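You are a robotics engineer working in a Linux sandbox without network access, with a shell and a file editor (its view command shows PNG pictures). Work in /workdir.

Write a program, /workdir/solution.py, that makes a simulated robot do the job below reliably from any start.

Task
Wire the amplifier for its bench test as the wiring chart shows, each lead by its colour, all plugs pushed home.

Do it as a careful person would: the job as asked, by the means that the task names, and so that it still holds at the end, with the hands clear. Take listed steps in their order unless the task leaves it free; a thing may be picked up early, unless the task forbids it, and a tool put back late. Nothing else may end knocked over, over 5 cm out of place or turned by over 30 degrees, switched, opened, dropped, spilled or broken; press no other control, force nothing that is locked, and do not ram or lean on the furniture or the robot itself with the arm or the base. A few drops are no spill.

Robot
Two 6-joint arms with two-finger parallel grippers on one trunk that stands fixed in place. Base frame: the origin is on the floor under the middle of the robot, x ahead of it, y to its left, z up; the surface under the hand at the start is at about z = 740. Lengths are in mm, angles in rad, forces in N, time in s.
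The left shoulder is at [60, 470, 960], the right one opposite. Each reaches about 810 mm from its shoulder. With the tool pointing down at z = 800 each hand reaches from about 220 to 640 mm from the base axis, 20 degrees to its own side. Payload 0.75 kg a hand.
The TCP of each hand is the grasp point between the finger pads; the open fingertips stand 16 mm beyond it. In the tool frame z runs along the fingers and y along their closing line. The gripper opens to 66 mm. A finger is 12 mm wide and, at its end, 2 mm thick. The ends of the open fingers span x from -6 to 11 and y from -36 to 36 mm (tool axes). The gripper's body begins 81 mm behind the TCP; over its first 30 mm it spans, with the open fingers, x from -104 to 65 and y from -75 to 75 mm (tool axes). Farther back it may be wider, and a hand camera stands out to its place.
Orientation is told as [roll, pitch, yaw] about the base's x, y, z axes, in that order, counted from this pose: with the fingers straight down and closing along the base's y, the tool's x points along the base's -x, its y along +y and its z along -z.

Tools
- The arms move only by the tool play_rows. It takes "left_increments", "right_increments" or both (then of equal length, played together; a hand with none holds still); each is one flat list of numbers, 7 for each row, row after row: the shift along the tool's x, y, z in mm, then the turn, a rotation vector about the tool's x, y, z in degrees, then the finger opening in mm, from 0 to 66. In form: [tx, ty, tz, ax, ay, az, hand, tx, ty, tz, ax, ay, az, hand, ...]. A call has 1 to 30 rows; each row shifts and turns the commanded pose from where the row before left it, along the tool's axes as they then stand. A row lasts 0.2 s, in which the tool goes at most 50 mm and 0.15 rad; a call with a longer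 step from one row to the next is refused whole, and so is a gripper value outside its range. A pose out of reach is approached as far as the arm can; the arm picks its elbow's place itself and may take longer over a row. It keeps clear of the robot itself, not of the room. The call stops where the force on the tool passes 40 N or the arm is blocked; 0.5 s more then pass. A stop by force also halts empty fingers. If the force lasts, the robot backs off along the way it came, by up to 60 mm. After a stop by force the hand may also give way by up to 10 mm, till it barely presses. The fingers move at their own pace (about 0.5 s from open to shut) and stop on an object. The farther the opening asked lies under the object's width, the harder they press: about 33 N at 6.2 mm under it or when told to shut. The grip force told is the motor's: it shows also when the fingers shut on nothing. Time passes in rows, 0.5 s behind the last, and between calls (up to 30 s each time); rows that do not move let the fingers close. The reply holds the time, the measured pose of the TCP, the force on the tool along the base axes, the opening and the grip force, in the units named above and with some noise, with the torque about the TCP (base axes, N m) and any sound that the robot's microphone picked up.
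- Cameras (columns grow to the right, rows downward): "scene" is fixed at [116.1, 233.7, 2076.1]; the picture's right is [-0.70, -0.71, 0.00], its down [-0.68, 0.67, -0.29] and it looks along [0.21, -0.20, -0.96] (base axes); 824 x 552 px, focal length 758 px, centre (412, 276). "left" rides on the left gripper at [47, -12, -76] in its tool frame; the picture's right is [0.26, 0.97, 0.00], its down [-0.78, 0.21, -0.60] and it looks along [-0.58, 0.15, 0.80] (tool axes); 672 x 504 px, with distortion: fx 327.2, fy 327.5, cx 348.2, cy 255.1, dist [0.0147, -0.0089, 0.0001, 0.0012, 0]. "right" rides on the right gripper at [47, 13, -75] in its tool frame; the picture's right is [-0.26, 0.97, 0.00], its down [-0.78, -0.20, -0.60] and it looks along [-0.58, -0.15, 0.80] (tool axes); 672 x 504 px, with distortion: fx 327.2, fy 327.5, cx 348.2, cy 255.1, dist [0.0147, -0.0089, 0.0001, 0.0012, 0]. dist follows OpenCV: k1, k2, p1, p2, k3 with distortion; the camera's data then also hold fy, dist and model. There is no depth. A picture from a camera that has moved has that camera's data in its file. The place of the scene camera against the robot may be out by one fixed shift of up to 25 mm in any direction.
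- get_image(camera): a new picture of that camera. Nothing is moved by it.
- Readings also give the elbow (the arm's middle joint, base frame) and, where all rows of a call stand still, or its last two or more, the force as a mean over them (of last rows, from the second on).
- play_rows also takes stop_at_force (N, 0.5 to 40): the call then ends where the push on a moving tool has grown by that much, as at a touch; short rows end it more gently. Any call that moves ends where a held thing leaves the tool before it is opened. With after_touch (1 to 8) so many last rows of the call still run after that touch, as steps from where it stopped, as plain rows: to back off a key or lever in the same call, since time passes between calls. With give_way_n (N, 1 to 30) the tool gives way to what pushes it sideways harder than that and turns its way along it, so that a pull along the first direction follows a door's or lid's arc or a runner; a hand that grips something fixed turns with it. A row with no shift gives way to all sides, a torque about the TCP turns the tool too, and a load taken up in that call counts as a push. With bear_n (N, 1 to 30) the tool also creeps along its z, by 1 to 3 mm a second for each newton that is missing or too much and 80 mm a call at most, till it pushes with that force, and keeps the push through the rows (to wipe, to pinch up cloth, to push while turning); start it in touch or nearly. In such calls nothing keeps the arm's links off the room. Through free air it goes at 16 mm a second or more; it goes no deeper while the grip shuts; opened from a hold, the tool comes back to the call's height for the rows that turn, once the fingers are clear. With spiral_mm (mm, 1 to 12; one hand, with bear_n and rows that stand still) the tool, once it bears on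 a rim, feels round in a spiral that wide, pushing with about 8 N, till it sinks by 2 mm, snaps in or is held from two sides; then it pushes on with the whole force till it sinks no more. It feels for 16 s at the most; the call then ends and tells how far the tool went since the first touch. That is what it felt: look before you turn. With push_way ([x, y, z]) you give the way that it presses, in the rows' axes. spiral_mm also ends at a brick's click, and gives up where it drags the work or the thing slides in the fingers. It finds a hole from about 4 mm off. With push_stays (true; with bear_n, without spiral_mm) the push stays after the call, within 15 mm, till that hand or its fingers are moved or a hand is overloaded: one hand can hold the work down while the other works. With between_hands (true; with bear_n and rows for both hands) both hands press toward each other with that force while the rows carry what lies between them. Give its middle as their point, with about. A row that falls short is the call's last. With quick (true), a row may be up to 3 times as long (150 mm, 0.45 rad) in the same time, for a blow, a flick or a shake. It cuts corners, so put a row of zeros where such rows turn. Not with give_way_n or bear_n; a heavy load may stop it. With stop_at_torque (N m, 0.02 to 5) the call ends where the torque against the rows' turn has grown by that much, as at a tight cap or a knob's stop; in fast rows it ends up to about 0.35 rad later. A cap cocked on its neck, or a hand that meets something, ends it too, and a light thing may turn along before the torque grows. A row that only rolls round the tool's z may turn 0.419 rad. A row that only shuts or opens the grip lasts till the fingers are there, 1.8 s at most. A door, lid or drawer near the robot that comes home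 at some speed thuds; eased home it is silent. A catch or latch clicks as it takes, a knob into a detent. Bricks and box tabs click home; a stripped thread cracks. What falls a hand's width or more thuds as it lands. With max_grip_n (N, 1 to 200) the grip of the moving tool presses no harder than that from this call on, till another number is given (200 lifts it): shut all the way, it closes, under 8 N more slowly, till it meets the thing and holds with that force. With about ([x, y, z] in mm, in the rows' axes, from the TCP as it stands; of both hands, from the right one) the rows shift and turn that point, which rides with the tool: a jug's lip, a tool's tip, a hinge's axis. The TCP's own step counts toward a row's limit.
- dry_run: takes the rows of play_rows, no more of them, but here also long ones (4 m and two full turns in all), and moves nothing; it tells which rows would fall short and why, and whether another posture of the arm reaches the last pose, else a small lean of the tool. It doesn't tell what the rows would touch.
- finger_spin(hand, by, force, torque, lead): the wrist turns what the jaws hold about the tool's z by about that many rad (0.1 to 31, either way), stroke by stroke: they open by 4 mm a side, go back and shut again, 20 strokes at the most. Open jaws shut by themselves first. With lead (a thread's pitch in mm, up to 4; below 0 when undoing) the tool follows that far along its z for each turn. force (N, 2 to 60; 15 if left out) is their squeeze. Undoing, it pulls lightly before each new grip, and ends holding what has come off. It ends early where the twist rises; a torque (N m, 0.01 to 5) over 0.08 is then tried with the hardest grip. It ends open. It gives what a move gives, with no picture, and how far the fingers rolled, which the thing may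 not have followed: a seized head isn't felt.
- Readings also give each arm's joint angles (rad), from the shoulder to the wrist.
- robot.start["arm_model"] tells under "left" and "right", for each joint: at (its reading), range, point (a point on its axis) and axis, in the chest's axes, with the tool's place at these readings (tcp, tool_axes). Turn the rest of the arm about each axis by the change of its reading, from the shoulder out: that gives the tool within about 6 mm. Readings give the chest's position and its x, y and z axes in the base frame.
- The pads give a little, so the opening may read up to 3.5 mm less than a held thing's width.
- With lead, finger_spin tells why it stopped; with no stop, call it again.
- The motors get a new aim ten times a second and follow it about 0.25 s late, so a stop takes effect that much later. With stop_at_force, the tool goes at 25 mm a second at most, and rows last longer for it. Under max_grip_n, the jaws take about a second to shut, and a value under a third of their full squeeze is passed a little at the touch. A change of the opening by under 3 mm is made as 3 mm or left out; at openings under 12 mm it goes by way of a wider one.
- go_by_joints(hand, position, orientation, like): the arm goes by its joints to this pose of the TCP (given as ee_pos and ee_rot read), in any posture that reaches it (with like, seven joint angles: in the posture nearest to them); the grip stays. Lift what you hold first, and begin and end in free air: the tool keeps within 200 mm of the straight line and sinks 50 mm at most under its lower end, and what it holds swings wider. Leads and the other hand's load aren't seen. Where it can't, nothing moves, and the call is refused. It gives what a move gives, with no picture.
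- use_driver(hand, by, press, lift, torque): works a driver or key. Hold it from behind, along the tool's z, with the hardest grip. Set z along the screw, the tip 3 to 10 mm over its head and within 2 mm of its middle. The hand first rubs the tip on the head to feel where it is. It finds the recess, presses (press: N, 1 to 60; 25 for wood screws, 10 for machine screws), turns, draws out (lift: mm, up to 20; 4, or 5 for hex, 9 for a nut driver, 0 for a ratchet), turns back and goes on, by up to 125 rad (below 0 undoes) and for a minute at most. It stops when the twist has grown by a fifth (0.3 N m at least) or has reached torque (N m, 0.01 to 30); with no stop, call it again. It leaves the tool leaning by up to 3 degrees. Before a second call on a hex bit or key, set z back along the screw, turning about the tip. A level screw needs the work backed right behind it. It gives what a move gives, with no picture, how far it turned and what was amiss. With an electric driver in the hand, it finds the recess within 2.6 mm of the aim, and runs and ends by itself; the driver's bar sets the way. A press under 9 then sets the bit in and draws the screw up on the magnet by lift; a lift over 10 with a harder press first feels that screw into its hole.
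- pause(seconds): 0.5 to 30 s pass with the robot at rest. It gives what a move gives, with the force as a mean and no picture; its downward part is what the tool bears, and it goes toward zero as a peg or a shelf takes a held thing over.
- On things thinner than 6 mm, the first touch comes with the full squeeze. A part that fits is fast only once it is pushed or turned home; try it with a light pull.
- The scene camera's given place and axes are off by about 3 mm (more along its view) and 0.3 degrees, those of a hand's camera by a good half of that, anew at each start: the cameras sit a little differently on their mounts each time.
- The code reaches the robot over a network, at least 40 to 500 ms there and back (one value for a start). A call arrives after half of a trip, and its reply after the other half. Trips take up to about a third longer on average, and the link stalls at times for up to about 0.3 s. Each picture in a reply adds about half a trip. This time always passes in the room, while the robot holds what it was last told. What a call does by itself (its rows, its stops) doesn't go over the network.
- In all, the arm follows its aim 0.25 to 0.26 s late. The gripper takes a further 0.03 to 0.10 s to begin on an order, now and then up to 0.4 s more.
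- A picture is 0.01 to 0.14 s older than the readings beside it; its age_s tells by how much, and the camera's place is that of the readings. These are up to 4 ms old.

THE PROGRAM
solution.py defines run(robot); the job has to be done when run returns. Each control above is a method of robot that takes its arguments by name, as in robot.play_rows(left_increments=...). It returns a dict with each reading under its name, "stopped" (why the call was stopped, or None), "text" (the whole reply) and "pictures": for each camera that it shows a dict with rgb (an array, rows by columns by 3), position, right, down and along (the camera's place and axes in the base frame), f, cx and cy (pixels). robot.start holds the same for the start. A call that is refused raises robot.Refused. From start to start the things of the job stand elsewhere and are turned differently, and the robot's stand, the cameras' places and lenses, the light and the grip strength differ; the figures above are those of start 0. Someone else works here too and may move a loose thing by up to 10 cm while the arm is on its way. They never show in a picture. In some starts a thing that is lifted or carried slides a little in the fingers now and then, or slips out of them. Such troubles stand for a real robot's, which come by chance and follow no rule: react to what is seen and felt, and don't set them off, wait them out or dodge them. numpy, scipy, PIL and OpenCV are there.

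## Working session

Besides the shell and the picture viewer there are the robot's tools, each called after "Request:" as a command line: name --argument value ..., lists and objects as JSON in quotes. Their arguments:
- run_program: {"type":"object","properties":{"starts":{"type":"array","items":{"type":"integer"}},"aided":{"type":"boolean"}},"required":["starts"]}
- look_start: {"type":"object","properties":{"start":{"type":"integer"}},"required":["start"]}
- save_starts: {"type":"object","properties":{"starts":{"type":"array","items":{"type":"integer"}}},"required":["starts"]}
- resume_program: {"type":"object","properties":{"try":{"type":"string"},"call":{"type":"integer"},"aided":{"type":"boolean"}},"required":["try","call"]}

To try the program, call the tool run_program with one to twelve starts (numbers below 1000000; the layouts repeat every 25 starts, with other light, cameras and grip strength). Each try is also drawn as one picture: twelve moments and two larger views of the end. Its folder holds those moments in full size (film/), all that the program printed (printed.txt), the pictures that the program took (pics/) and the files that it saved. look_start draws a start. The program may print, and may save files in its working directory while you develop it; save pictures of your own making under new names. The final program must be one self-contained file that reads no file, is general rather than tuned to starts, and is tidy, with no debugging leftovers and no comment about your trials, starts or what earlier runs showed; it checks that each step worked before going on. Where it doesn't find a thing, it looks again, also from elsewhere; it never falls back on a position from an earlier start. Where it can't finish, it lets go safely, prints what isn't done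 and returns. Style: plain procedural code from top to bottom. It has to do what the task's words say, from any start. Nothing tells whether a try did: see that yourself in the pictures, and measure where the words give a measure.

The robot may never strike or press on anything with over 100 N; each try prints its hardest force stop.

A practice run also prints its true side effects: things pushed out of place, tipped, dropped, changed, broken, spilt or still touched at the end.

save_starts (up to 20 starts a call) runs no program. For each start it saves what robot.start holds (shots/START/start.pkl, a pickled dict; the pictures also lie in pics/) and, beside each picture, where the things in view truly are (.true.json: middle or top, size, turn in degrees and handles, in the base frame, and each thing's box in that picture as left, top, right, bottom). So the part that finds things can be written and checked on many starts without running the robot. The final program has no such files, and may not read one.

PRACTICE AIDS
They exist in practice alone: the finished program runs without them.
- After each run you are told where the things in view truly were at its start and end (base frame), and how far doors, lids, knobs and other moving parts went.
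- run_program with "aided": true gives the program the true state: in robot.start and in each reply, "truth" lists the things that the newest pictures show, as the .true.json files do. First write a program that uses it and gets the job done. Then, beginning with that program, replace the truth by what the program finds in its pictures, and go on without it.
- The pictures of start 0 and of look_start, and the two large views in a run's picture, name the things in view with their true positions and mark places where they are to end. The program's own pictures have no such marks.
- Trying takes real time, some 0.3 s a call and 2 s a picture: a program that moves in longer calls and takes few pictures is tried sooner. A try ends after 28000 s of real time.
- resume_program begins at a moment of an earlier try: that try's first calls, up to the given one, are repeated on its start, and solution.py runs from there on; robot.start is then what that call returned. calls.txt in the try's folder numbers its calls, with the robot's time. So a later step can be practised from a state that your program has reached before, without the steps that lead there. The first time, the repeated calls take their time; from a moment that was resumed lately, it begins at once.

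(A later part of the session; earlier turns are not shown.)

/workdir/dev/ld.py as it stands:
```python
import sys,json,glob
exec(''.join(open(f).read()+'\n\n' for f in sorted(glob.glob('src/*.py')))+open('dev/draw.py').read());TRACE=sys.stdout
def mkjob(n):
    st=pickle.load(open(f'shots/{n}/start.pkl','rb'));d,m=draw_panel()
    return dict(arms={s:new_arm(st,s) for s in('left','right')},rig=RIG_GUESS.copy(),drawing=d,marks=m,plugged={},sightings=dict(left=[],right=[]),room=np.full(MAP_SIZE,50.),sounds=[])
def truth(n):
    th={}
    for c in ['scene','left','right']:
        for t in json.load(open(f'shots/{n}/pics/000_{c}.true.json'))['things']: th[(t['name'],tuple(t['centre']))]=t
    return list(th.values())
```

Request:
run_program --starts '[76,77,78,79,80,81,107,83,84,85,87,88]'

```text
start 76: the program ran to its end; ended at 674 s after 497 calls; force stops 0; side effects: none; picture: runs/026_start76/film.png
truly, at the start (base frame, mm): red lead middle [481.0, 22.0, 743.0]; red plug middle [519.0, -109.0, 746.0], turned -8.0 degrees; red plug middle [483.0, -97.0, 746.0], turned 153.0 degrees; blue lead middle [447.0, 132.0, 743.0]; blue plug middle [465.0, -5.0, 746.0], turned 82.0 degrees; blue plug middle [427.0, -4.0, 746.0], turned 9.0 degrees; yellow lead middle [253.0, 71.0, 742.0]; yellow plug middle [333.0, -42.0, 746.0], turned -161.0 degrees; yellow plug middle [299.0, -60.0, 746.0], turned -161.0 degrees; green lead middle [482.0, -362.0, 743.0]; green plug middle [494.0, -216.0, 747.0], turned 9.0 degrees; green plug middle [456.0, -218.0, 747.0], turned 176.0 degrees; black lead middle [281.0, -332.0, 743.0]; black plug middle [342.0, -210.0, 746.0], turned -9.0 degrees; black plug middle [306.0, -198.0, 746.0], turned 151.0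 degrees
truly, at the end (base frame, mm): red lead middle [495.0, 152.0, 755.0]; red plug middle [541.0, 20.0, 778.0], turned 89.0 degrees; red plug middle [541.0, 210.0, 778.0], turned -90.0 degrees; blue lead middle [439.0, 37.0, 758.0]; blue plug middle [541.0, -84.0, 778.0], turned -95.0 degrees; blue plug middle [541.0, 160.0, 778.0], turned -94.0 degrees; yellow lead middle [421.0, -12.0, 758.0]; yellow plug middle [541.0, 110.0, 778.0], turned 90.0 degrees; yellow plug middle [541.0, -136.0, 778.0], turned 175.0 degrees; green lead middle [420.0, -266.0, 755.0]; green plug middle [549.0, -188.0, 778.0], turned 59.0 degrees; green plug middle [549.0, -340.0, 778.0], turned -89.0 degrees; black lead middle [415.0, -345.0, 757.0]; black plug middle [538.0, -445.0, 777.0], turned -79.0 degrees; black plug middle [539.0, -240.0, 777.0], turned -83.0 degrees; finger link middle [368.0, -685.0, 778.0], turned 90.0 degrees
All ten plugs are home.

start 77: the program ran to its end; ended at 745 s after 531 calls; force stops 0; side effects: none; picture: runs/026_start77/film.png
truly, at the start (base frame, mm): red lead middle [463.0, 174.0, 743.0]; red plug middle [477.0, 37.0, 746.0], turned 8.0 degrees; red plug middle [439.0, 38.0, 746.0], turned 169.0 degrees; blue lead middle [410.0, 75.0, 743.0]; blue plug middle [408.0, -65.0, 746.0], turned 152.0 degrees; blue plug middle [372.0, -52.0, 746.0], turned -10.0 degrees; yellow lead middle [322.0, 63.0, 743.0]; yellow plug middle [304.0, -74.0, 746.0], turned -5.0 degrees; yellow plug middle [268.0, -64.0, 746.0], turned -5.0 degrees; green lead middle [456.0, -299.0, 743.0]; green plug middle [432.0, -153.0, 747.0], turned 30.0 degrees; green plug middle [397.0, -168.0, 747.0], turned -163.0 degrees; black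 lead middle [297.0, -282.0, 743.0]; black plug middle [292.0, -146.0, 746.0], turned 20.0 degrees; black plug middle [255.0, -152.0, 746.0], turned 180.0 degrees; wiring chart middle [707.0, -84.0, 891.0], turned -85.0 degrees
truly, at the end (base frame, mm): red lead middle [395.0, 175.0, 761.0]; red plug middle [491.0, 260.0, 778.0], turned 88.0 degrees; red plug middle [491.0, 70.0, 778.0], turned -87.0 degrees; blue lead middle [424.0, 116.0, 759.0]; blue plug middle [491.0, -34.0, 778.0], turned 91.0 degrees; blue plug middle [491.0, 210.0, 778.0], turned -92.0 degrees; yellow lead middle [394.0, 38.0, 762.0]; yellow plug middle [491.0, -86.0, 778.0], turned -88.0 degrees; yellow plug middle [491.0, 160.0, 778.0], turned -109.0 degrees; green lead middle [373.0, -219.0, 755.0]; green plug middle [499.0, -138.0, 778.0], turned 92.0 degrees; green plug middle [499.0, -290.0, 778.0], turned -89.0 degrees; black lead middle [366.0, -294.0, 757.0]; black plug middle [489.0, -395.0, 778.0], turned -89.0 degrees; black plug middle [489.0, -190.0, 778.0], turned -89.0 degrees; finger link middle [318.0, -635.0, 778.0], turned 90.0 degrees
All ten plugs are home.

start 78: the program ran to its end; ended at 632 s after 481 calls; force stops 0; side effects: none; picture: runs/026_start78/film.png
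truly, at the start (base frame, mm): red lead middle [449.0, 199.0, 743.0]; red plug middle [527.0, 85.0, 746.0], turned 37.0 degrees; red plug middle [493.0, 68.0, 746.0], turned -163.0 degrees; blue lead middle [368.0, 58.0, 743.0]; blue plug middle [468.0, -37.0, 746.0], turned 45.0 degrees; blue plug middle [438.0, -61.0, 746.0], turned 45.0 degrees; yellow lead middle [310.0, 139.0, 744.0]; yellow plug middle [306.0, 1.0, 746.0], turned 170.0 degrees; yellow plug middle [272.0, 7.0, 746.0], turned 129.0 degrees; green lead middle [504.0, -310.0, 743.0]; green plug middle [491.0, -165.0, 747.0], turned 19.0 degrees; green plug middle [454.0, -173.0, 747.0], turned -174.0 degrees; black lead middle [312.0, -290.0, 743.0]; black plug middle [346.0, -158.0, 746.0], turned 3.0 degrees; black plug middle [308.0, -154.0, 746.0], turned 163.0 degrees
truly, at the end (base frame, mm): red lead middle [432.0, 167.0, 757.0]; red plug middle [541.0, 70.0, 778.0], turned 89.0 degrees; red plug middle [541.0, 260.0, 778.0], turned -90.0 degrees; blue lead middle [421.0, 87.0, 757.0]; blue plug middle [541.0, 210.0, 778.0], turned -91.0 degrees; blue plug middle [541.0, -35.0, 778.0], turned -90.0 degrees; yellow lead middle [421.0, 37.0, 759.0]; yellow plug middle [541.0, 160.0, 778.0], turned -103.0 degrees; yellow plug middle [541.0, -87.0, 778.0], turned -88.0 degrees; green lead middle [421.0, -217.0, 756.0]; green plug middle [549.0, -138.0, 778.0], turned 161.0 degrees; green plug middle [549.0, -290.0, 778.0], turned -88.0 degrees; black lead middle [416.0, -294.0, 757.0]; black plug middle [539.0, -395.0, 778.0], turned -90.0 degrees; black plug middle [539.0, -190.0, 778.0], turned -5.0 degrees; finger link middle [368.0, -635.0, 778.0], turned 90.0 degrees
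All ten plugs are home.

start 79: the program ran to its end; ended at 751 s after 496 calls; force stops 0; side effects: none; picture: runs/026_start79/film.png
truly, at the start (base frame, mm): red lead middle [514.0, 0.0, 743.0]; red plug middle [519.0, -140.0, 746.0], turned -4.0 degrees; red plug middle [482.0, -131.0, 746.0], turned 157.0 degrees; blue lead middle [412.0, 75.0, 744.0]; blue plug middle [414.0, -64.0, 746.0], turned 166.0 degrees; blue plug middle [377.0, -58.0, 746.0], turned 165.0 degrees; yellow lead middle [371.0, 144.0, 743.0]; yellow plug middle [324.0, 19.0, 746.0], turned 143.0 degrees; yellow plug middle [289.0, 27.0, 746.0], turned 0.0 degrees; green lead middle [515.0, -416.0, 743.0]; green plug middle [500.0, -269.0, 747.0], turned 27.0 degrees; green plug middle [465.0, -282.0, 747.0], turned -166.0 degrees; black lead middle [301.0, -442.0, 743.0]; black plug middle [368.0, -324.0, 746.0], turned -12.0 degrees; black plug middle [332.0, -310.0, 746.0], turned 148.0 degrees; wiring chart middle [748.0, -146.0, 891.0], turned -92.0 degrees
truly, at the end (base frame, mm): red lead middle [504.0, 122.0, 752.0]; red plug middle [541.0, 20.0, 778.0], turned 89.0 degrees; red plug middle [541.0, 210.0, 778.0], turned -90.0 degrees; blue lead middle [453.0, 32.0, 756.0]; blue plug middle [541.0, -84.0, 778.0], turned -94.0 degrees; blue plug middle [541.0, 160.0, 778.0], turned -169.0 degrees; yellow lead middle [460.0, -18.0, 761.0]; yellow plug middle [541.0, -136.0, 778.0], turned 67.0 degrees; yellow plug middle [541.0, 110.0, 778.0], turned -108.0 degrees; green lead middle [411.0, -255.0, 756.0]; green plug middle [549.0, -340.0, 778.0], turned -87.0 degrees; green plug middle [549.0, -188.0, 778.0], turned 103.0 degrees; black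 lead middle [416.0, -344.0, 757.0]; black plug middle [539.0, -445.0, 778.0], turned -85.0 degrees; black plug middle [539.0, -240.0, 778.0], turned -88.0 degrees; finger link middle [369.0, -685.0, 778.0], turned 90.0 degrees
All ten plugs are home.

start 80: the program ran to its end; ended at 999 s after 582 calls; force stops 0; side effects: none; picture: runs/026_start80/film.png
truly, at the start (base frame, mm): red lead middle [492.0, 173.0, 743.0]; red plug middle [517.0, 38.0, 746.0], turned 12.0 degrees; red plug middle [479.0, 36.0, 746.0], turned 11.0 degrees; blue lead middle [475.0, 82.0, 743.0]; blue plug middle [517.0, -49.0, 746.0], turned 180.0 degrees; blue plug middle [479.0, -56.0, 746.0], turned 19.0 degrees; yellow lead middle [366.0, 183.0, 743.0]; yellow plug middle [321.0, 53.0, 746.0], turned -17.0 degrees; yellow plug middle [287.0, 70.0, 746.0], turned -17.0 degrees; green lead middle [525.0, -328.0, 743.0]; green plug middle [505.0, -181.0, 747.0], turned 37.0 degrees; green plug middle [473.0, -201.0, 747.0], turned -155.0 degrees; black lead middle [395.0, -440.0, 743.0]; black plug middle [406.0, -305.0, 746.0], turned 13.0 degrees; black plug middle [368.0, -307.0, 746.0], turned 173.0 degrees; wiring chart middle [761.0, -141.0, 891.0], turned -88.0 degrees
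truly, at the end (base frame, mm): red lead middle [484.0, 137.0, 759.0]; red plug middle [541.0, 210.0, 778.0], turned 88.0 degrees; red plug middle [541.0, 20.0, 778.0], turned 88.0 degrees; blue lead middle [485.0, 34.0, 768.0]; blue plug middle [540.0, -84.0, 778.0], turned -91.0 degrees; blue plug middle [541.0, 160.0, 778.0], turned 95.0 degrees; yellow lead middle [439.0, -12.0, 759.0]; yellow plug middle [541.0, -136.0, 778.0], turned -90.0 degrees; yellow plug middle [541.0, 110.0, 778.0], turned 90.0 degrees; green lead middle [426.0, -281.0, 756.0]; green plug middle [549.0, -188.0, 778.0], turned -8.0 degrees; green plug middle [549.0, -340.0, 778.0], turned -90.0 degrees; black lead middle [415.0, -345.0, 757.0]; black plug middle [539.0, -445.0, 778.0], turned -89.0 degrees; black plug middle [539.0, -240.0, 777.0], turned 11.0 degrees; finger link middle [368.0, -685.0, 778.0], turned 90.0 degrees
the red plug isn't where it was
the red plug isn't where it was
the red plug isn't where it was
the red plug isn't where it was
All ten plugs are home.

start 81: the program ran to its end; ended at 845 s after 566 calls; force stops 0; side effects: none; picture: runs/026_start81/film.png
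truly, at the start (base frame, mm): red lead middle [448.0, 137.0, 743.0]; red plug middle [508.0, 12.0, 746.0], turned 28.0 degrees; red plug middle [471.0, 1.0, 746.0], turned 173.0 degrees; blue lead middle [474.0, -52.0, 743.0]; blue plug middle [500.0, -179.0, 746.0], turned 134.0 degrees; blue plug middle [469.0, -156.0, 746.0], turned -28.0 degrees; yellow lead middle [390.0, -97.0, 743.0]; yellow plug middle [428.0, -230.0, 746.0], turned 18.0 degrees; yellow plug middle [391.0, -235.0, 746.0], turned 18.0 degrees; green lead middle [515.0, -447.0, 743.0]; green plug middle [514.0, -300.0, 747.0], turned 14.0 degrees; green plug middle [477.0, -306.0, 747.0], turned -179.0 degrees; black lead middle [433.0, -442.0, 743.0]; black plug middle [377.0, -318.0, 746.0], turned 42.0 degrees; black plug middle [345.0, -339.0, 746.0], turned -157.0 degrees
truly, at the end (base frame, mm): red lead middle [425.0, 79.0, 756.0]; red plug middle [541.0, 160.0, 778.0], turned 93.0 degrees; red plug middle [541.0, -30.0, 778.0], turned 90.0 degrees; blue lead middle [504.0, -35.0, 761.0]; blue plug middle [541.0, -135.0, 778.0], turned 91.0 degrees; blue plug middle [541.0, 110.0, 778.0], turned 91.0 degrees; yellow lead middle [444.0, -62.0, 759.0]; yellow plug middle [541.0, -186.0, 778.0], turned -141.0 degrees; yellow plug middle [541.0, 59.0, 778.0], turned -89.0 degrees; green lead middle [443.0, -328.0, 761.0]; green plug middle [549.0, -238.0, 778.0], turned 85.0 degrees; green plug middle [549.0, -390.0, 778.0], turned -89.0 degrees; black lead middle [433.0, -394.0, 757.0]; black plug middle [539.0, -290.0, 777.0], turned -84.0 degrees; black plug middle [538.0, -495.0, 777.0], turned 85.0 degrees; finger link middle [368.0, -735.0, 778.0], turned 90.0 degrees
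the black plug isn't where it was
the black plug isn't where it was
All ten plugs are home.

start 107: the program ran to its end; ended at 827 s after 526 calls; force stops 1, the hardest at 40 N; side effects: none; picture: runs/026_start107/film.png
truly, at the start (base frame, mm): red lead middle [513.0, -50.0, 743.0]; red plug middle [482.0, -186.0, 746.0], turned -24.0 degrees; red plug middle [451.0, -165.0, 746.0], turned 137.0 degrees; blue lead middle [368.0, 157.0, 743.0]; blue plug middle [383.0, 19.0, 746.0], turned 169.0 degrees; blue plug middle [345.0, 20.0, 746.0], turned 8.0 degrees; yellow lead middle [286.0, 37.0, 743.0]; yellow plug middle [335.0, -93.0, 746.0], turned 23.0 degrees; yellow plug middle [298.0, -101.0, 746.0], turned 23.0 degrees; green lead middle [465.0, -447.0, 743.0]; green plug middle [524.0, -313.0, 747.0], turned -10.0 degrees; green plug middle [488.0, -302.0, 747.0], turned 157.0 degrees; black lead middle [306.0, -378.0, 743.0]; black plug middle [346.0, -248.0, 746.0], turned 0.0 degrees; black plug middle [309.0, -242.0, 746.0], turned 160.0 degrees
truly, at the end (base frame, mm): red lead middle [505.0, 119.0, 755.0]; red plug middle [541.0, 20.0, 778.0], turned -91.0 degrees; red plug middle [541.0, 210.0, 778.0], turned -92.0 degrees; blue lead middle [445.0, 65.0, 764.0]; blue plug middle [541.0, 160.0, 778.0], turned 154.0 degrees; blue plug middle [541.0, -84.0, 778.0], turned -92.0 degrees; yellow lead middle [438.0, -12.0, 761.0]; yellow plug middle [541.0, -136.0, 778.0], turned -96.0 degrees; yellow plug middle [541.0, 110.0, 778.0], turned 90.0 degrees; green lead middle [436.0, -319.0, 757.0]; green plug middle [549.0, -340.0, 778.0], turned -88.0 degrees; green plug middle [549.0, -188.0, 778.0], turned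 -90.0 degrees; black lead middle [416.0, -344.0, 755.0]; black plug middle [539.0, -445.0, 778.0], turned -89.0 degrees; black plug middle [539.0, -240.0, 778.0], turned -85.0 degrees; finger link middle [368.0, -685.0, 778.0], turned 90.0 degrees
stopped in row 2 (left hand): the force on the tool passed its limit at 40 N (the readings are from after the stop); the commanded pose is now the measured one
All ten plugs are home.

start 83: the program ran to its end; ended at 756 s after 591 calls; force stops 0; side effects: none; picture: runs/026_start83/film.png
truly, at the start (base frame, mm): red lead middle [519.0, 102.0, 743.0]; red plug middle [546.0, -33.0, 746.0], turned 13.0 degrees; blue lead middle [360.0, -30.0, 743.0]; blue plug middle [432.0, -148.0, 746.0], turned -166.0 degrees; blue plug middle [397.0, -164.0, 746.0], turned 33.0 degrees; yellow lead middle [296.0, 134.0, 743.0]; yellow plug middle [298.0, -5.0, 746.0], turned 3.0 degrees; yellow plug middle [261.0, 0.0, 746.0], turned 3.0 degrees; green lead middle [476.0, -390.0, 743.0]; green plug middle [527.0, -253.0, 747.0], turned -6.0 degrees; green plug middle [490.0, -245.0, 747.0], turned 161.0 degrees; black lead middle [301.0, -287.0, 743.0]; black plug middle [317.0, -152.0, 746.0], turned 11.0 degrees; black plug middle [279.0, -153.0, 746.0], turned 171.0 degrees
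truly, at the end (base frame, mm): red lead middle [497.0, 164.0, 756.0]; red plug middle [541.0, 20.0, 778.0], turned 89.0 degrees; red plug middle [541.0, 210.0, 778.0], turned -95.0 degrees; blue lead middle [476.0, 72.0, 761.0]; blue plug middle [541.0, -85.0, 778.0], turned -88.0 degrees; blue plug middle [541.0, 160.0, 778.0], turned 87.0 degrees; yellow lead middle [421.0, -12.0, 758.0]; yellow plug middle [541.0, 110.0, 778.0], turned 90.0 degrees; yellow plug middle [541.0, -136.0, 778.0], turned 107.0 degrees; green lead middle [420.0, -267.0, 756.0]; green plug middle [549.0, -188.0, 778.0], turned -86.0 degrees; green plug middle [549.0, -340.0, 778.0], turned -91.0 degrees; black lead middle [415.0, -344.0, 757.0]; black plug middle [538.0, -445.0, 778.0], turned -88.0 degrees; black plug middle [539.0, -240.0, 778.0], turned -86.0 degrees; finger link middle [368.0, -685.0, 778.0], turned 90.0 degrees
the red plug doesn't go into CH1
All ten plugs are home.

start 84: the program ran to its end; ended at 674 s after 495 calls; force stops 0; side effects: none; picture: runs/026_start84/film.png
truly, at the start (base frame, mm): red lead middle [437.0, 119.0, 743.0]; red plug middle [427.0, -19.0, 746.0], turned -2.0 degrees; red plug middle [389.0, -11.0, 746.0], turned 158.0 degrees; blue lead middle [332.0, 87.0, 743.0]; blue plug middle [345.0, -50.0, 746.0], turned 168.0 degrees; blue plug middle [307.0, -49.0, 746.0], turned 7.0 degrees; yellow lead middle [282.0, 197.0, 743.0]; yellow plug middle [268.0, 59.0, 746.0], turned -4.0 degrees; yellow plug middle [231.0, 68.0, 746.0], turned -4.0 degrees; green lead middle [352.0, -289.0, 743.0]; green plug middle [406.0, -153.0, 747.0], turned -8.0 degrees; green plug middle [369.0, -144.0, 747.0], turned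 160.0 degrees; black lead middle [251.0, -387.0, 743.0]; black plug middle [346.0, -289.0, 746.0], turned -26.0 degrees; black plug middle [316.0, -267.0, 746.0], turned 134.0 degrees; wiring chart middle [694.0, -44.0, 891.0], turned -89.0 degrees
truly, at the end (base frame, mm): red lead middle [448.0, 198.0, 756.0]; red plug middle [491.0, 70.0, 778.0], turned 91.0 degrees; red plug middle [491.0, 260.0, 778.0], turned -91.0 degrees; blue lead middle [395.0, 89.0, 758.0]; blue plug middle [491.0, -33.0, 778.0], turned 89.0 degrees; blue plug middle [491.0, 210.0, 778.0], turned -94.0 degrees; yellow lead middle [372.0, 37.0, 758.0]; yellow plug middle [491.0, 160.0, 778.0], turned 101.0 degrees; yellow plug middle [491.0, -86.0, 778.0], turned -83.0 degrees; green lead middle [376.0, -260.0, 755.0]; green plug middle [499.0, -290.0, 778.0], turned -90.0 degrees; green plug middle [499.0, -138.0, 778.0], turned 21.0 degrees; black lead middle [381.0, -298.0, 764.0]; black plug middle [489.0, -190.0, 778.0], turned -92.0 degrees; black plug middle [488.0, -395.0, 779.0], turned -94.0 degrees; finger link middle [319.0, -635.0, 778.0], turned 90.0 degrees
All ten plugs are home.

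start 85: the program ran to its end; ended at 732 s after 493 calls; force stops 0; side effects: none; picture: runs/026_start85/film.png
truly, at the start (base frame, mm): red lead middle [534.0, 159.0, 743.0]; red plug middle [534.0, 18.0, 746.0], turned 140.0 degrees; red plug middle [503.0, 39.0, 746.0], turned 137.0 degrees; blue lead middle [377.0, 191.0, 743.0]; blue plug middle [417.0, 58.0, 746.0], turned 179.0 degrees; blue plug middle [379.0, 52.0, 746.0], turned 18.0 degrees; yellow lead middle [311.0, 47.0, 743.0]; yellow plug middle [368.0, -79.0, 746.0], turned 26.0 degrees; yellow plug middle [332.0, -89.0, 746.0], turned 26.0 degrees; green lead middle [510.0, -301.0, 743.0]; green plug middle [520.0, -156.0, 747.0], turned 10.0 degrees; green plug middle [482.0, -158.0, 747.0], turned 177.0 degrees; black lead middle [423.0, -351.0, 743.0]; black plug middle [371.0, -225.0, 746.0], turned 40.0 degrees; black plug middle [339.0, -244.0, 746.0], turned -160.0 degrees
truly, at the end (base frame, mm): red lead middle [434.0, 114.0, 758.0]; red plug middle [541.0, 20.0, 778.0], turned 90.0 degrees; red plug middle [541.0, 210.0, 778.0], turned -111.0 degrees; blue lead middle [422.0, 37.0, 756.0]; blue plug middle [541.0, 160.0, 778.0], turned -118.0 degrees; blue plug middle [541.0, -84.0, 778.0], turned -89.0 degrees; yellow lead middle [438.0, -13.0, 762.0]; yellow plug middle [541.0, -136.0, 778.0], turned -77.0 degrees; yellow plug middle [540.0, 110.0, 778.0], turned 24.0 degrees; green lead middle [493.0, -323.0, 756.0]; green plug middle [549.0, -188.0, 778.0], turned -72.0 degrees; green plug middle [549.0, -340.0, 778.0], turned -90.0 degrees; black lead middle [492.0, -376.0, 754.0]; black plug middle [538.0, -446.0, 777.0], turned -80.0 degrees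; black plug middle [539.0, -240.0, 777.0], turned -83.0 degrees; finger link middle [368.0, -685.0, 778.0], turned 90.0 degrees
All ten plugs are home.

start 87: the program ran to its end; ended at 812 s after 595 calls; force stops 0; side effects: none; picture: runs/026_start87/film.png
truly, at the start (base frame, mm): red lead middle [523.0, 129.0, 743.0]; red plug middle [511.0, -11.0, 746.0], turned -15.0 degrees; red plug middle [477.0, 5.0, 746.0], turned 145.0 degrees; blue lead middle [452.0, -1.0, 743.0]; blue plug middle [421.0, -137.0, 746.0], turned 134.0 degrees; blue plug middle [391.0, -114.0, 746.0], turned -28.0 degrees; yellow lead middle [290.0, 75.0, 743.0]; yellow plug middle [331.0, -57.0, 746.0], turned 20.0 degrees; yellow plug middle [294.0, -63.0, 746.0], turned 20.0 degrees; green lead middle [529.0, -310.0, 743.0]; green plug middle [531.0, -162.0, 747.0], turned 23.0 degrees; green plug middle [495.0, -173.0, 747.0], turned -170.0 degrees; black lead middle [382.0, -365.0, 743.0]; black plug middle [409.0, -232.0, 746.0], turned 7.0 degrees; black plug middle [371.0, -230.0, 746.0], turned 166.0 degrees
truly, at the end (base frame, mm): red lead middle [498.0, 148.0, 758.0]; red plug middle [541.0, 210.0, 778.0], turned 149.0 degrees; red plug middle [541.0, 20.0, 778.0], turned 89.0 degrees; blue lead middle [493.0, 65.0, 756.0]; blue plug middle [541.0, -84.0, 777.0], turned -100.0 degrees; blue plug middle [541.0, 160.0, 778.0], turned 100.0 degrees; yellow lead middle [439.0, -13.0, 759.0]; yellow plug middle [541.0, -136.0, 778.0], turned -94.0 degrees; yellow plug middle [541.0, 110.0, 778.0], turned 94.0 degrees; green lead middle [434.0, -280.0, 756.0]; green plug middle [549.0, -188.0, 778.0], turned 89.0 degrees; green plug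 middle [549.0, -340.0, 778.0], turned -89.0 degrees; black lead middle [429.0, -342.0, 755.0]; black plug middle [539.0, -240.0, 777.0], turned -82.0 degrees; black plug middle [538.0, -445.0, 778.0], turned -84.0 degrees; finger link middle [368.0, -685.0, 778.0], turned 90.0 degrees
the red plug isn't where it was
the red plug isn't where it was
the red plug isn't where it was
the black plug isn't seen in the fingers
All ten plugs are home.

start 88: the program ran to its end; ended at 729 s after 491 calls; force stops 0; side effects: none; picture: runs/026_start88/film.png
truly, at the start (base frame, mm): red lead middle [482.0, 172.0, 743.0]; red plug middle [482.0, 34.0, 746.0], turned 2.0 degrees; red plug middle [444.0, 39.0, 746.0], turned 162.0 degrees; blue lead middle [342.0, 184.0, 743.0]; blue plug middle [400.0, 59.0, 746.0], turned -173.0 degrees; blue plug middle [364.0, 48.0, 746.0], turned 26.0 degrees; yellow lead middle [256.0, 45.0, 742.0]; yellow plug middle [350.0, -56.0, 746.0], turned -153.0 degrees; yellow plug middle [319.0, -78.0, 746.0], turned -153.0 degrees; green lead middle [521.0, -286.0, 744.0]; green plug middle [508.0, -140.0, 747.0], turned 32.0 degrees; green plug middle [474.0, -156.0, 747.0], turned -161.0 degrees; black lead middle [408.0, -290.0, 743.0]; black plug middle [390.0, -156.0, 746.0], turned 25.0 degrees; black plug middle [354.0, -166.0, 746.0], turned -175.0 degrees
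truly, at the end (base frame, mm): red lead middle [470.0, 140.0, 766.0]; red plug middle [541.0, 20.0, 778.0], turned 89.0 degrees; red plug middle [541.0, 210.0, 778.0], turned -112.0 degrees; blue lead middle [421.0, 37.0, 759.0]; blue plug middle [541.0, 160.0, 778.0], turned 114.0 degrees; blue plug middle [541.0, -84.0, 778.0], turned -90.0 degrees; yellow lead middle [421.0, -12.0, 760.0]; yellow plug middle [541.0, 110.0, 778.0], turned 89.0 degrees; yellow plug middle [541.0, -136.0, 778.0], turned -88.0 degrees; green lead middle [461.0, -314.0, 757.0]; green plug middle [549.0, -188.0, 778.0], turned -80.0 degrees; green plug middle [549.0, -340.0, 778.0], turned -89.0 degrees; black lead middle [435.0, -346.0, 767.0]; black plug middle [539.0, -445.0, 778.0], turned -88.0 degrees; black plug middle [539.0, -240.0, 777.0], turned 90.0 degrees; finger link middle [369.0, -685.0, 778.0], turned 90.0 degrees
All ten plugs are home.
```

```bash
cd /workdir && for s in 107 83 87 80 81; do echo "== $s"; cat runs/026_start$s/printed.txt; ls runs/026_start$s/pics/*.png | wc -l; done; head -20 runs/026_start107/calls.txt; grep -v 'play_rows$\|get_image$' runs/026_start107/calls.txt | head; ls runs/026_start87/pics/*.png | xargs -n1 basename | tr '\n' ' '; cat dev/rv.py
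```

```text
== 107
stopped in row 2 (left hand): the force on the tool passed its limit at 40 N (the readings are from after the stop); the commanded pose is now the measured one
All ten plugs are home.
88
== 83
the red plug doesn't go into CH1
All ten plugs are home.
98
== 87
the red plug isn't where it was
the red plug isn't where it was
the red plug isn't where it was
the black plug isn't seen in the fingers
All ten plugs are home.
111
== 80
the red plug isn't where it was
the red plug isn't where it was
the red plug isn't where it was
the red plug isn't where it was
All ten plugs are home.
111
== 81
the black plug isn't where it was
the black plug isn't where it was
All ten plugs are home.
103
1 1.2 s go_by_joints
2 3.5 s play_rows
3 4.6 s go_by_joints
4 6.8 s play_rows
5 7.2 s get_image
6 11.0 s play_rows
7 11.3 s get_image
8 14.2 s play_rows
9 14.5 s get_image
10 17.9 s play_rows
11 18.3 s get_image
12 20.9 s play_rows
13 21.3 s get_image
14 23.7 s play_rows
15 24.1 s get_image
16 27.7 s play_rows
17 30.4 s play_rows
18 30.8 s get_image
19 35.0 s play_rows
20 35.3 s get_image
1 1.2 s go_by_joints
3 4.6 s go_by_joints
247 391.1 s go_by_joints
253 401.5 s go_by_joints
492 764.5 s go_by_joints
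000_left.png 000_right.png 000_scene.png 006_left.png 008_left.png 011_left.png 013_left.png 016_left.png 018_left.png 022_right.png 025_right.png 027_right.png 030_right.png 032_right.png 034_right.png 037_right.png 039_right.png 041_right.png 045_left.png 048_left.png 050_left.png 054_right.png 058_right.png 078_left.png 081_left.png 084_left.png 091_left.png 097_left.png 119_left.png 123_left.png 129_left.png 131_left.png 134_left.png 138_left.png 140_left.png 143_left.png 145_left.png 148_left.png 150_left.png 152_left.png 156_right.png 159_left.png 163_left.png 179_left.png 182_left.png 185_left.png 191_left.png 197_left.png 222_right.png 224_right.png 227_right.png 241_right.png 243_right.png 246_right.png 253_right.png 258_right.png 286_left.png 289_right.png 291_right.png 294_right.png 310_right.png 313_right.png 316_right.png 322_right.png 327_right.png 352_right.png 355_right.png 358_right.png 372_left.png 375_left.png 378_left.png 384_left.png 389_left.png 411_right.png 413_right.png 416_right.png 423_right.png 428_right.png 449_right.png 451_right.png 454_right.png 460_right.png 465_right.png 483_right.png 485_right.png 487_right.png 490_right.png 496_right.png 505_right.png 507_right.png 509_right.png 512_right.png 526_right.png 528_right.png 531_right.png 537_right.png 542_right.png 561_right.png 564_left.png 567_left.png 573_left.png 578_left.png 599_right.png 602_right.png 605_right.png 611_right.png 617_right.png 638_left.png 640_left.png 643_right.png 645_right.png exec(open('dev/ld.py').read())
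import copy
def load(run):
    d=glob.glob(f'runs/{run}*')[0] if not os.path.isdir(f'runs/{run}') else f'runs/{run}';L=pickle.load(open(d+'/log.pkl','rb'));job=L['job'];job['drawing']=draw_panel()[0];job['setbacks']=int(os.environ.get('VAIN',0))
    files=[f for f in sorted(glob.glob(d+'/pics/*.png'),key=lambda f:int(os.path.basename(f).split('_')[0])) if not os.path.basename(f).startswith('000_')]
    if len(files)!=len(L['log']): print('files',len(files),len(L['log']))
    for e,f in zip(L['log'],files): e['file']=f
    return job,L['log']
def view_of(job,e):
    a=dict(job['arms'][e['side']]);a.update(q=e['q'],gap=e['gap'],errors=e['errors'],held=e['held']);job['rig']=e['rig'];job['plugged']=e.get('plugged',set())
    return new_view(a,np.ascontiguousarray(cv2.imread(e['file'])[...,::-1]))
if __name__=='__main__' and len(sys.argv)>2 and sys.argv[0].endswith('rv.py'):
    job,G=load(sys.argv[1]);sel=sys.argv[2];ims=[];w=int(sys.argv[3]) if len(sys.argv)>3 else 200
    idx=[int(i) for i in sel.split(',')] if sel[0].isdigit() else [i for i,e in enumerate(G) if (e['tag'] or '').startswith(tuple(sel.split(',')))]
    for i in idx[:24]:
        e=G[i];v=view_of(job,e);fit=e.get('fit') or (e['held'] and (e['held']['colour'],true_tool(v['arm'])@e['held']['pose']))
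        if fit and w: im=zoom(v,fit[1],fit[0],w,400/w,False)
        else:
            im=v['rgb'].copy()
            for c,T in ([fit] if fit else [])+e.get('fits',[]): overlay(v,T,c,im)
            im=im[::-1,::-1]
            if w: im=cv2.resize(im,(400,400))
        ims.append(label(im,f"{i} {e['side'][0]} {e['tag']}"))
    sheet(ims,min(len(ims),4 if w else 3),1 if w or len(ims)<3 else .9)
```

View /workdir/runs/026_start87/film.png

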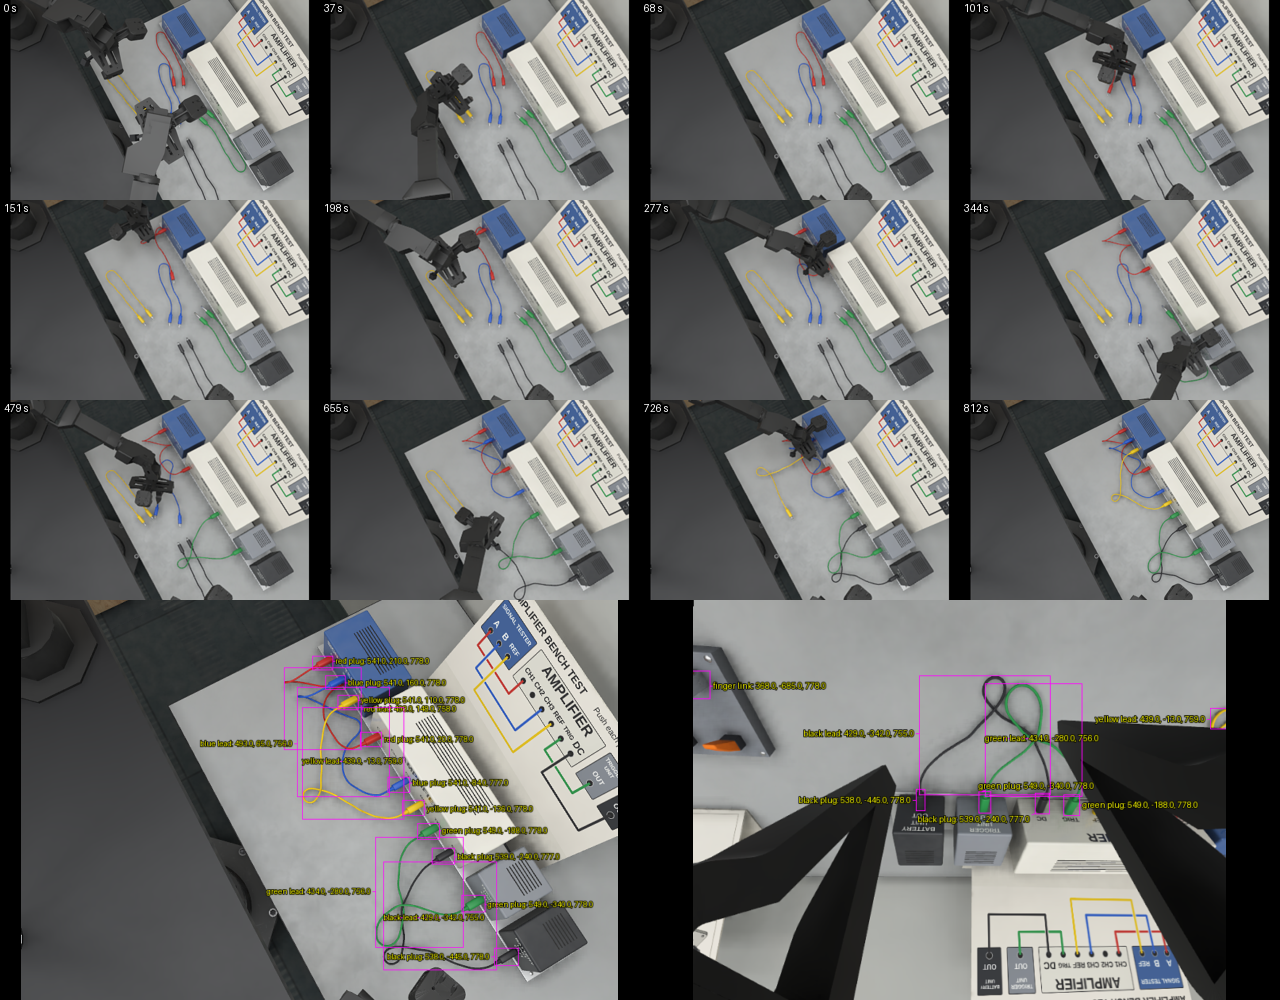

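```bash
cd /workdir && cat > dev/pv.py <<'PY'
import sys,glob,cv2,numpy as np
d=sys.argv[1]; lo,hi=map(int,sys.argv[2].split('-')); out=sys.argv[3]; sc=float(sys.argv[4]) if len(sys.argv)>4 else .6
ims=[]
for f in sorted(glob.glob(f'runs/{d}/pics/*.png')):
    n=f.split('/')[-1]
    if lo<=int(n[:3])<=hi and 'scene' not in n:
        im=cv2.resize(cv2.imread(f)[::-1,::-1],None,fx=sc,fy=sc,interpolation=cv2.INTER_AREA)
        cv2.putText(im,n,(5,18),0,.6,(0,255,255),2); ims.append(im)
c=4 if sc<=.6 else 3
while len(ims)%c: ims.append(0*ims[0])
cv2.imwrite(out,np.vstack([np.hstack(ims[i:i+c]) for i in range(0,len(ims),c)]))
PY
python3 dev/pv.py 026_start87 483-545 v/a.png; python3 dev/pv.py 026_start87 119-165 v/b.png; ls runs/026_start107/pics/*.png | xargs -n1 basename | tr '\n' ' '; sed -n 225,256p runs/026_start107/calls.txt | tr '\n' ';'; echo;  ls runs/026_start83/pics/*.png | xargs -n1 basename | tr '\n' ' '; echo;  ls runs/026_start80/pics/*.png | xargs -n1 basename | tr '\n' ' '
```

```text
000_left.png 000_right.png 000_scene.png 006_left.png 008_left.png 011_left.png 013_left.png 016_left.png 018_left.png 022_right.png 025_right.png 027_right.png 030_right.png 032_right.png 035_right.png 037_right.png 040_right.png 042_right.png 046_left.png 049_left.png 051_left.png 054_left.png 057_left.png 065_left.png 071_left.png 097_left.png 101_right.png 104_right.png 120_right.png 122_right.png 125_right.png 132_right.png 138_right.png 162_right.png 164_right.png 168_right.png 182_right.png 186_left.png 189_left.png 196_left.png 201_left.png 227_right.png 229_right.png 232_right.png 246_right.png 250_left.png 253_left.png 259_left.png 265_left.png 288_left.png 290_left.png 295_right.png 298_left.png 301_left.png 307_left.png 313_left.png 336_left.png 341_left.png 362_right.png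 365_right.png 368_right.png 374_right.png 379_right.png 398_right.png 400_right.png 404_right.png 410_right.png 416_right.png 445_right.png 447_right.png 450_right.png 456_right.png 461_right.png 487_right.png 496_right.png 498_right.png 501_right.png 507_right.png 512_right.png 531_right.png 533_right.png 536_right.png 543_right.png 550_right.png 571_left.png 573_left.png 576_right.png 578_right.png 225 363.1 s play_rows;226 364.4 s play_rows;227 364.8 s get_image;228 366.4 s play_rows;229 367.7 s play_rows;230 369.0 s play_rows;231 370.2 s play_rows;232 371.5 s play_rows;233 372.7 s play_rows;234 374.0 s play_rows;235 375.2 s play_rows;236 376.5 s play_rows;237 377.9 s play_rows;238 379.1 s play_rows;239 380.5 s play_rows;240 381.7 s play_rows;241 382.9 s play_rows;242 384.2 s play_rows;243 385.4 s play_rows;244 386.7 s play_rows;245 388.3 s play_rows;246 390.0 s play_rows;247 391.1 s go_by_joints;248 392.5 s play_rows;249 392.8 s get_image;250 396.3 s play_rows;251 396.7 s get_image;252 400.4 s play_rows;253 401.5 s go_by_joints;254 403.5 s play_rows;255 403.8 s get_image;256 406.6 s play_rows;
000_left.png 000_right.png 000_scene.png 006_left.png 008_left.png 011_left.png 013_left.png 016_left.png 018_left.png 022_right.png 025_right.png 027_right.png 030_right.png 032_right.png 035_right.png 037_right.png 039_right.png 042_right.png 046_left.png 048_left.png 051_left.png 055_right.png 059_right.png 079_left.png 081_left.png 085_left.png 092_left.png 098_left.png 121_left.png 124_left.png 127_left.png 144_left.png 147_left.png 150_left.png 156_left.png 162_left.png 185_left.png 190_left.png 223_right.png 226_right.png 229_left.png 232_left.png 239_left.png 244_left.png 266_right.png 268_right.png 271_right.png 286_left.png 288_left.png 292_left.png 298_left.png 303_left.png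 324_right.png 326_right.png 329_right.png 335_right.png 341_right.png 363_right.png 365_right.png 368_right.png 374_right.png 380_right.png 406_right.png 408_right.png 410_right.png 413_right.png 429_right.png 431_right.png 434_right.png 440_right.png 446_right.png 470_right.png 472_right.png 475_right.png 481_right.png 486_right.png 505_right.png 507_right.png 510_right.png 516_right.png 522_right.png 541_left.png 543_left.png 546_left.png 553_left.png 558_left.png 580_left.png 582_left.png 585_left.png 598_left.png 601_right.png 605_right.png 611_right.png 616_right.png 635_left.png 638_left.png 641_right.png 643_right.png 
000_left.png 000_right.png 000_scene.png 006_left.png 008_left.png 011_left.png 013_left.png 016_left.png 018_left.png 022_right.png 025_right.png 027_right.png 030_right.png 032_right.png 035_right.png 037_right.png 040_right.png 042_right.png 046_left.png 049_left.png 053_right.png 056_right.png 059_right.png 076_right.png 078_right.png 082_right.png 089_right.png 095_right.png 124_right.png 127_right.png 130_right.png 147_right.png 150_right.png 153_right.png 160_right.png 165_right.png 192_right.png 195_left.png 199_left.png 205_left.png 211_left.png 231_left.png 235_right.png 238_right.png 254_right.png 256_right.png 260_right.png 266_right.png 271_right.png 293_left.png 295_left.png 297_left.png 299_left.png 301_left.png 304_left.png 307_left.png 313_left.png 318_left.png 338_left.png 340_left.png 342_left.png 346_left.png 348_left.png 351_left.png 355_left.png 357_left.png 359_left.png 361_left.png 366_left.png 368_left.png 370_left.png 373_right.png 376_left.png 380_left.png 393_left.png 395_left.png 399_left.png 405_left.png 410_left.png 433_right.png 435_right.png 438_right.png 440_right.png 443_right.png 449_right.png 454_right.png 478_right.png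 480_right.png 483_right.png 497_right.png 499_right.png 502_right.png 508_right.png 514_right.png 533_left.png 535_left.png 539_left.png 545_left.png 550_left.png 570_left.png 572_left.png 575_left.png 588_left.png 591_right.png 595_right.png 601_right.png 606_right.png 629_left.png 631_left.png 634_right.png 636_right.png 
```

View /workdir/v/a.png

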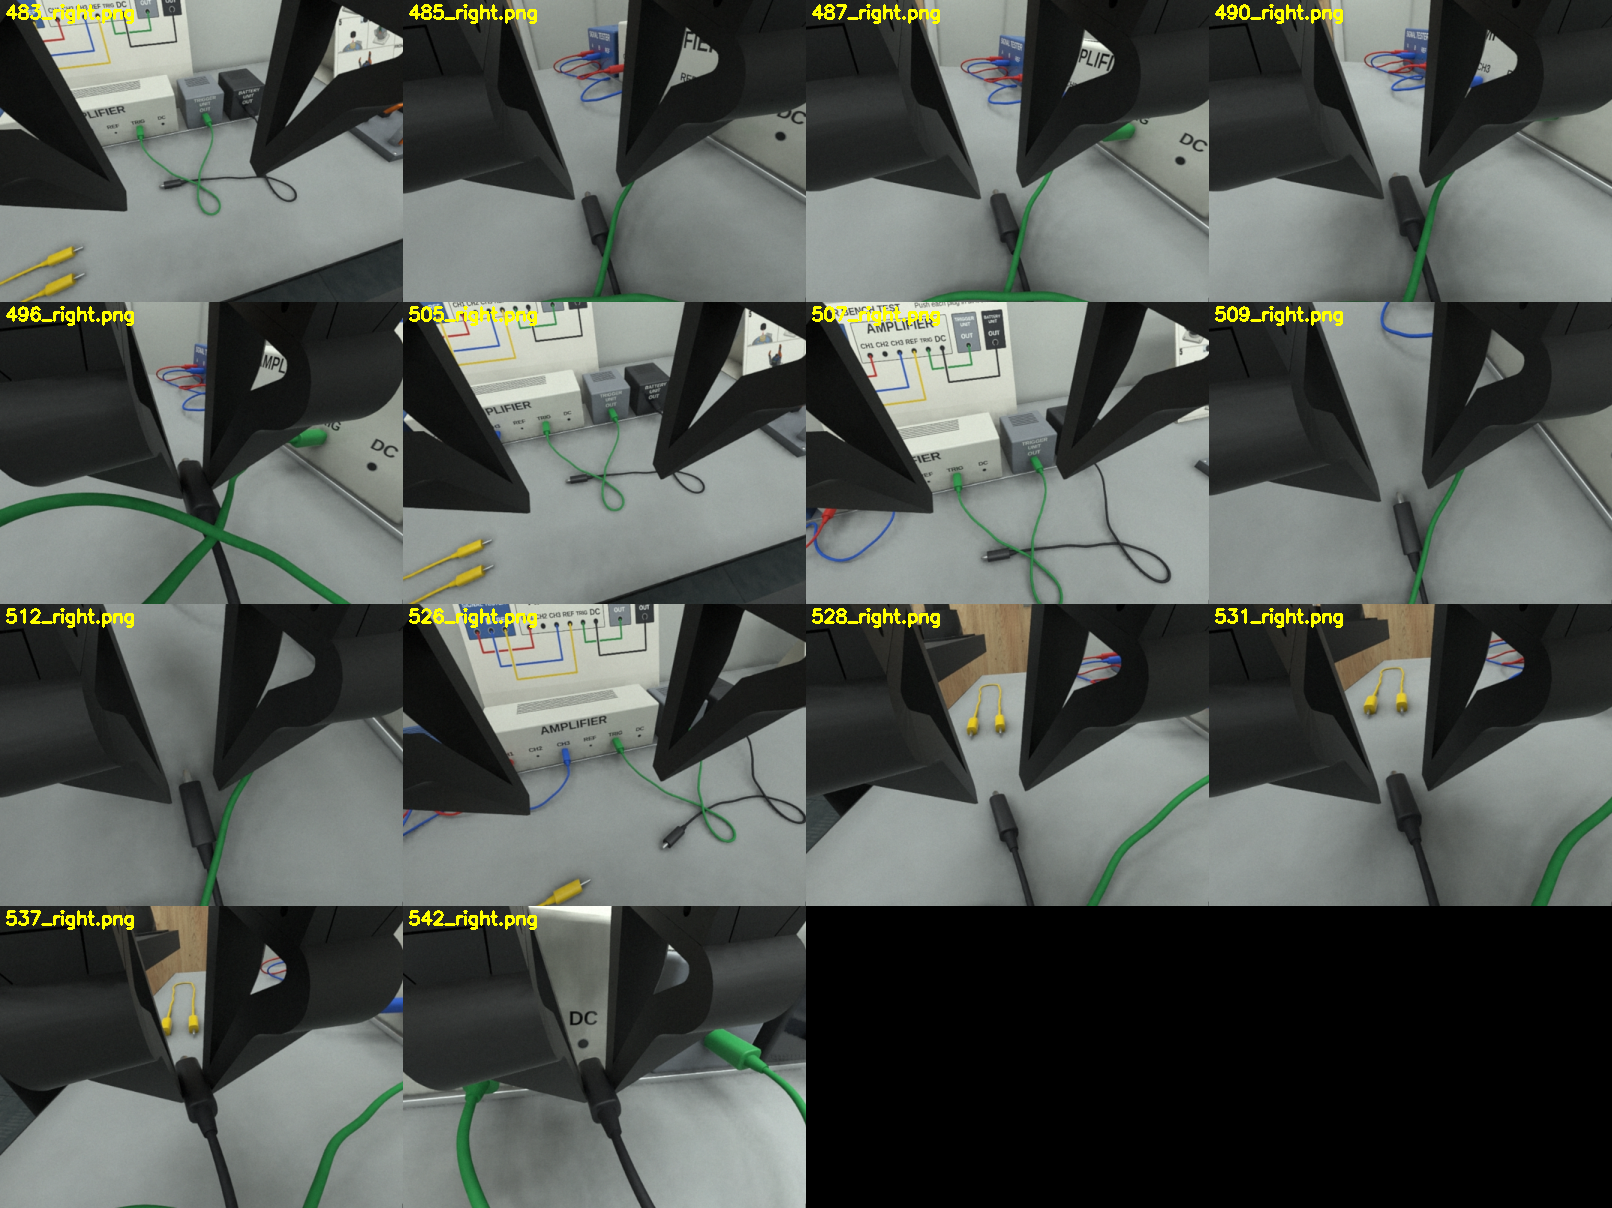

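View /workdir/v/b.png

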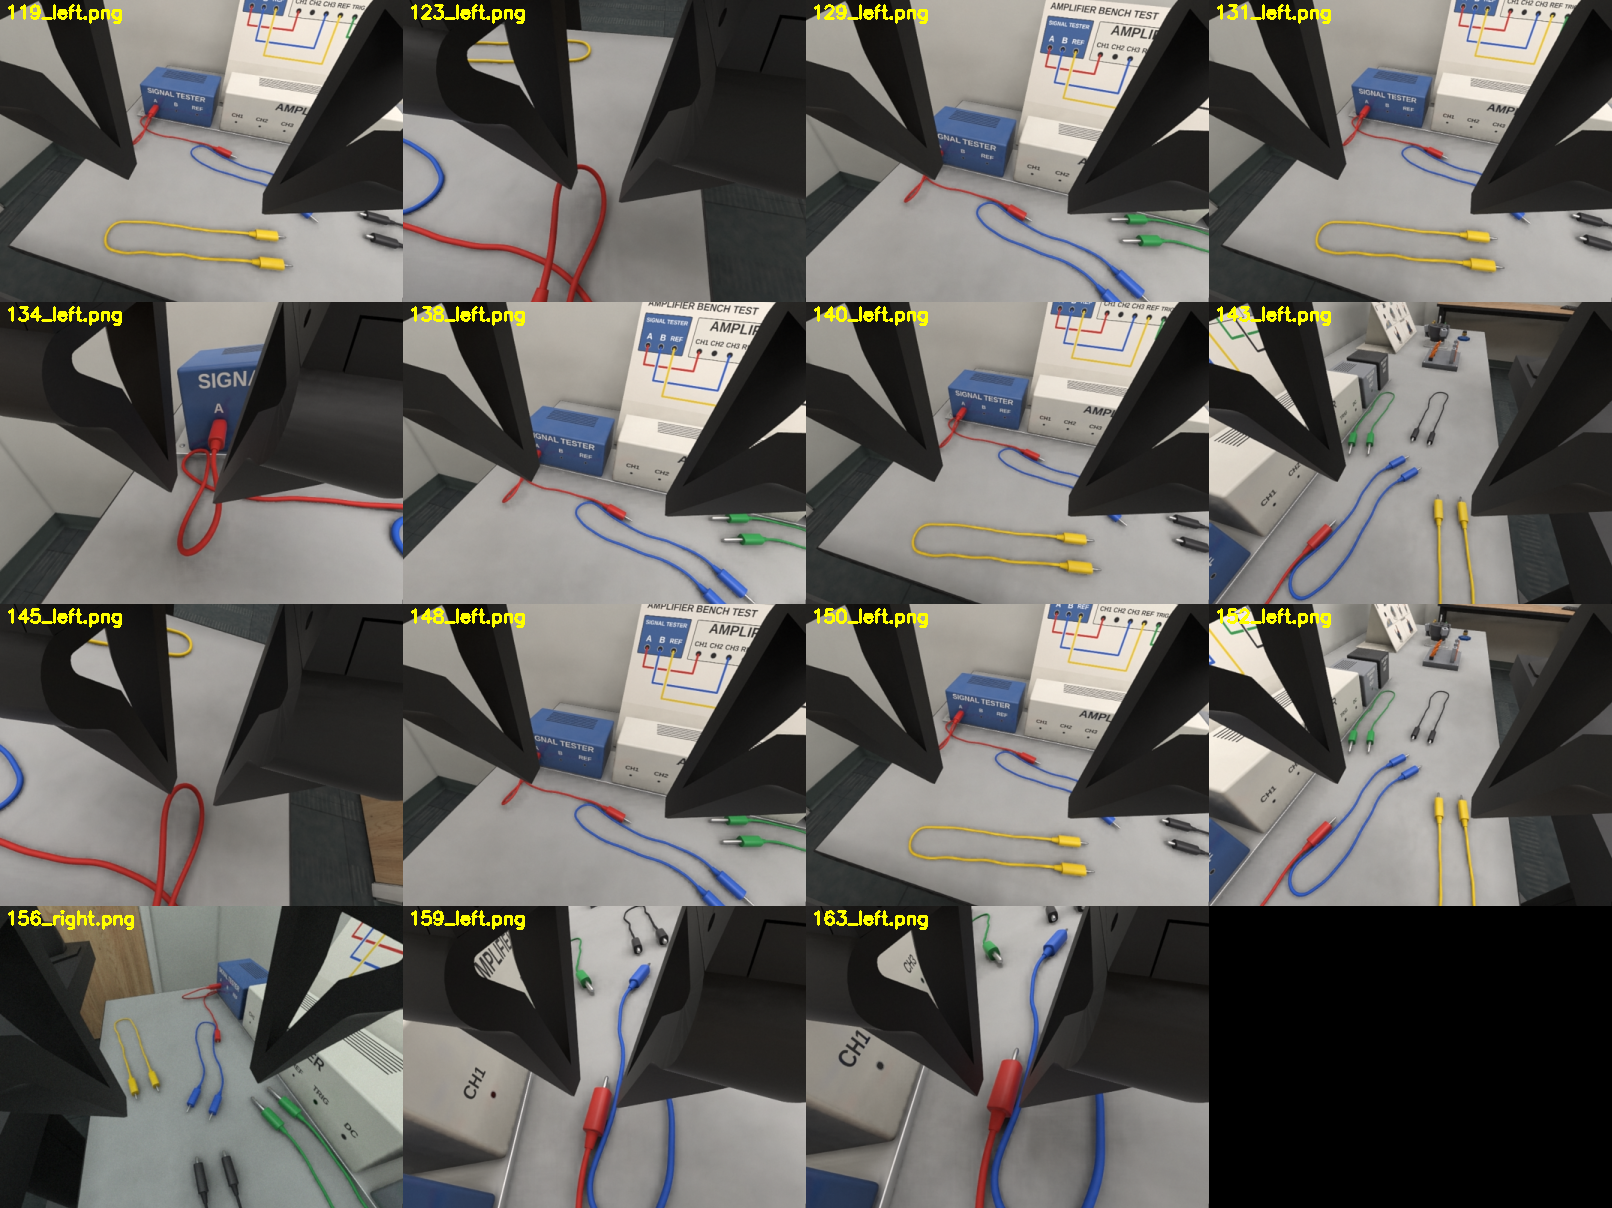

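```bash
cd /workdir && python3 dev/pv.py 026_start80 288-380 v/a.png 0.5; python3 dev/pv.py 026_start83 144-246 v/b.png 0.6; python3 dev/pv.py 026_start107 182-345 v/c.png 0.5
```

```text
(no output)
```

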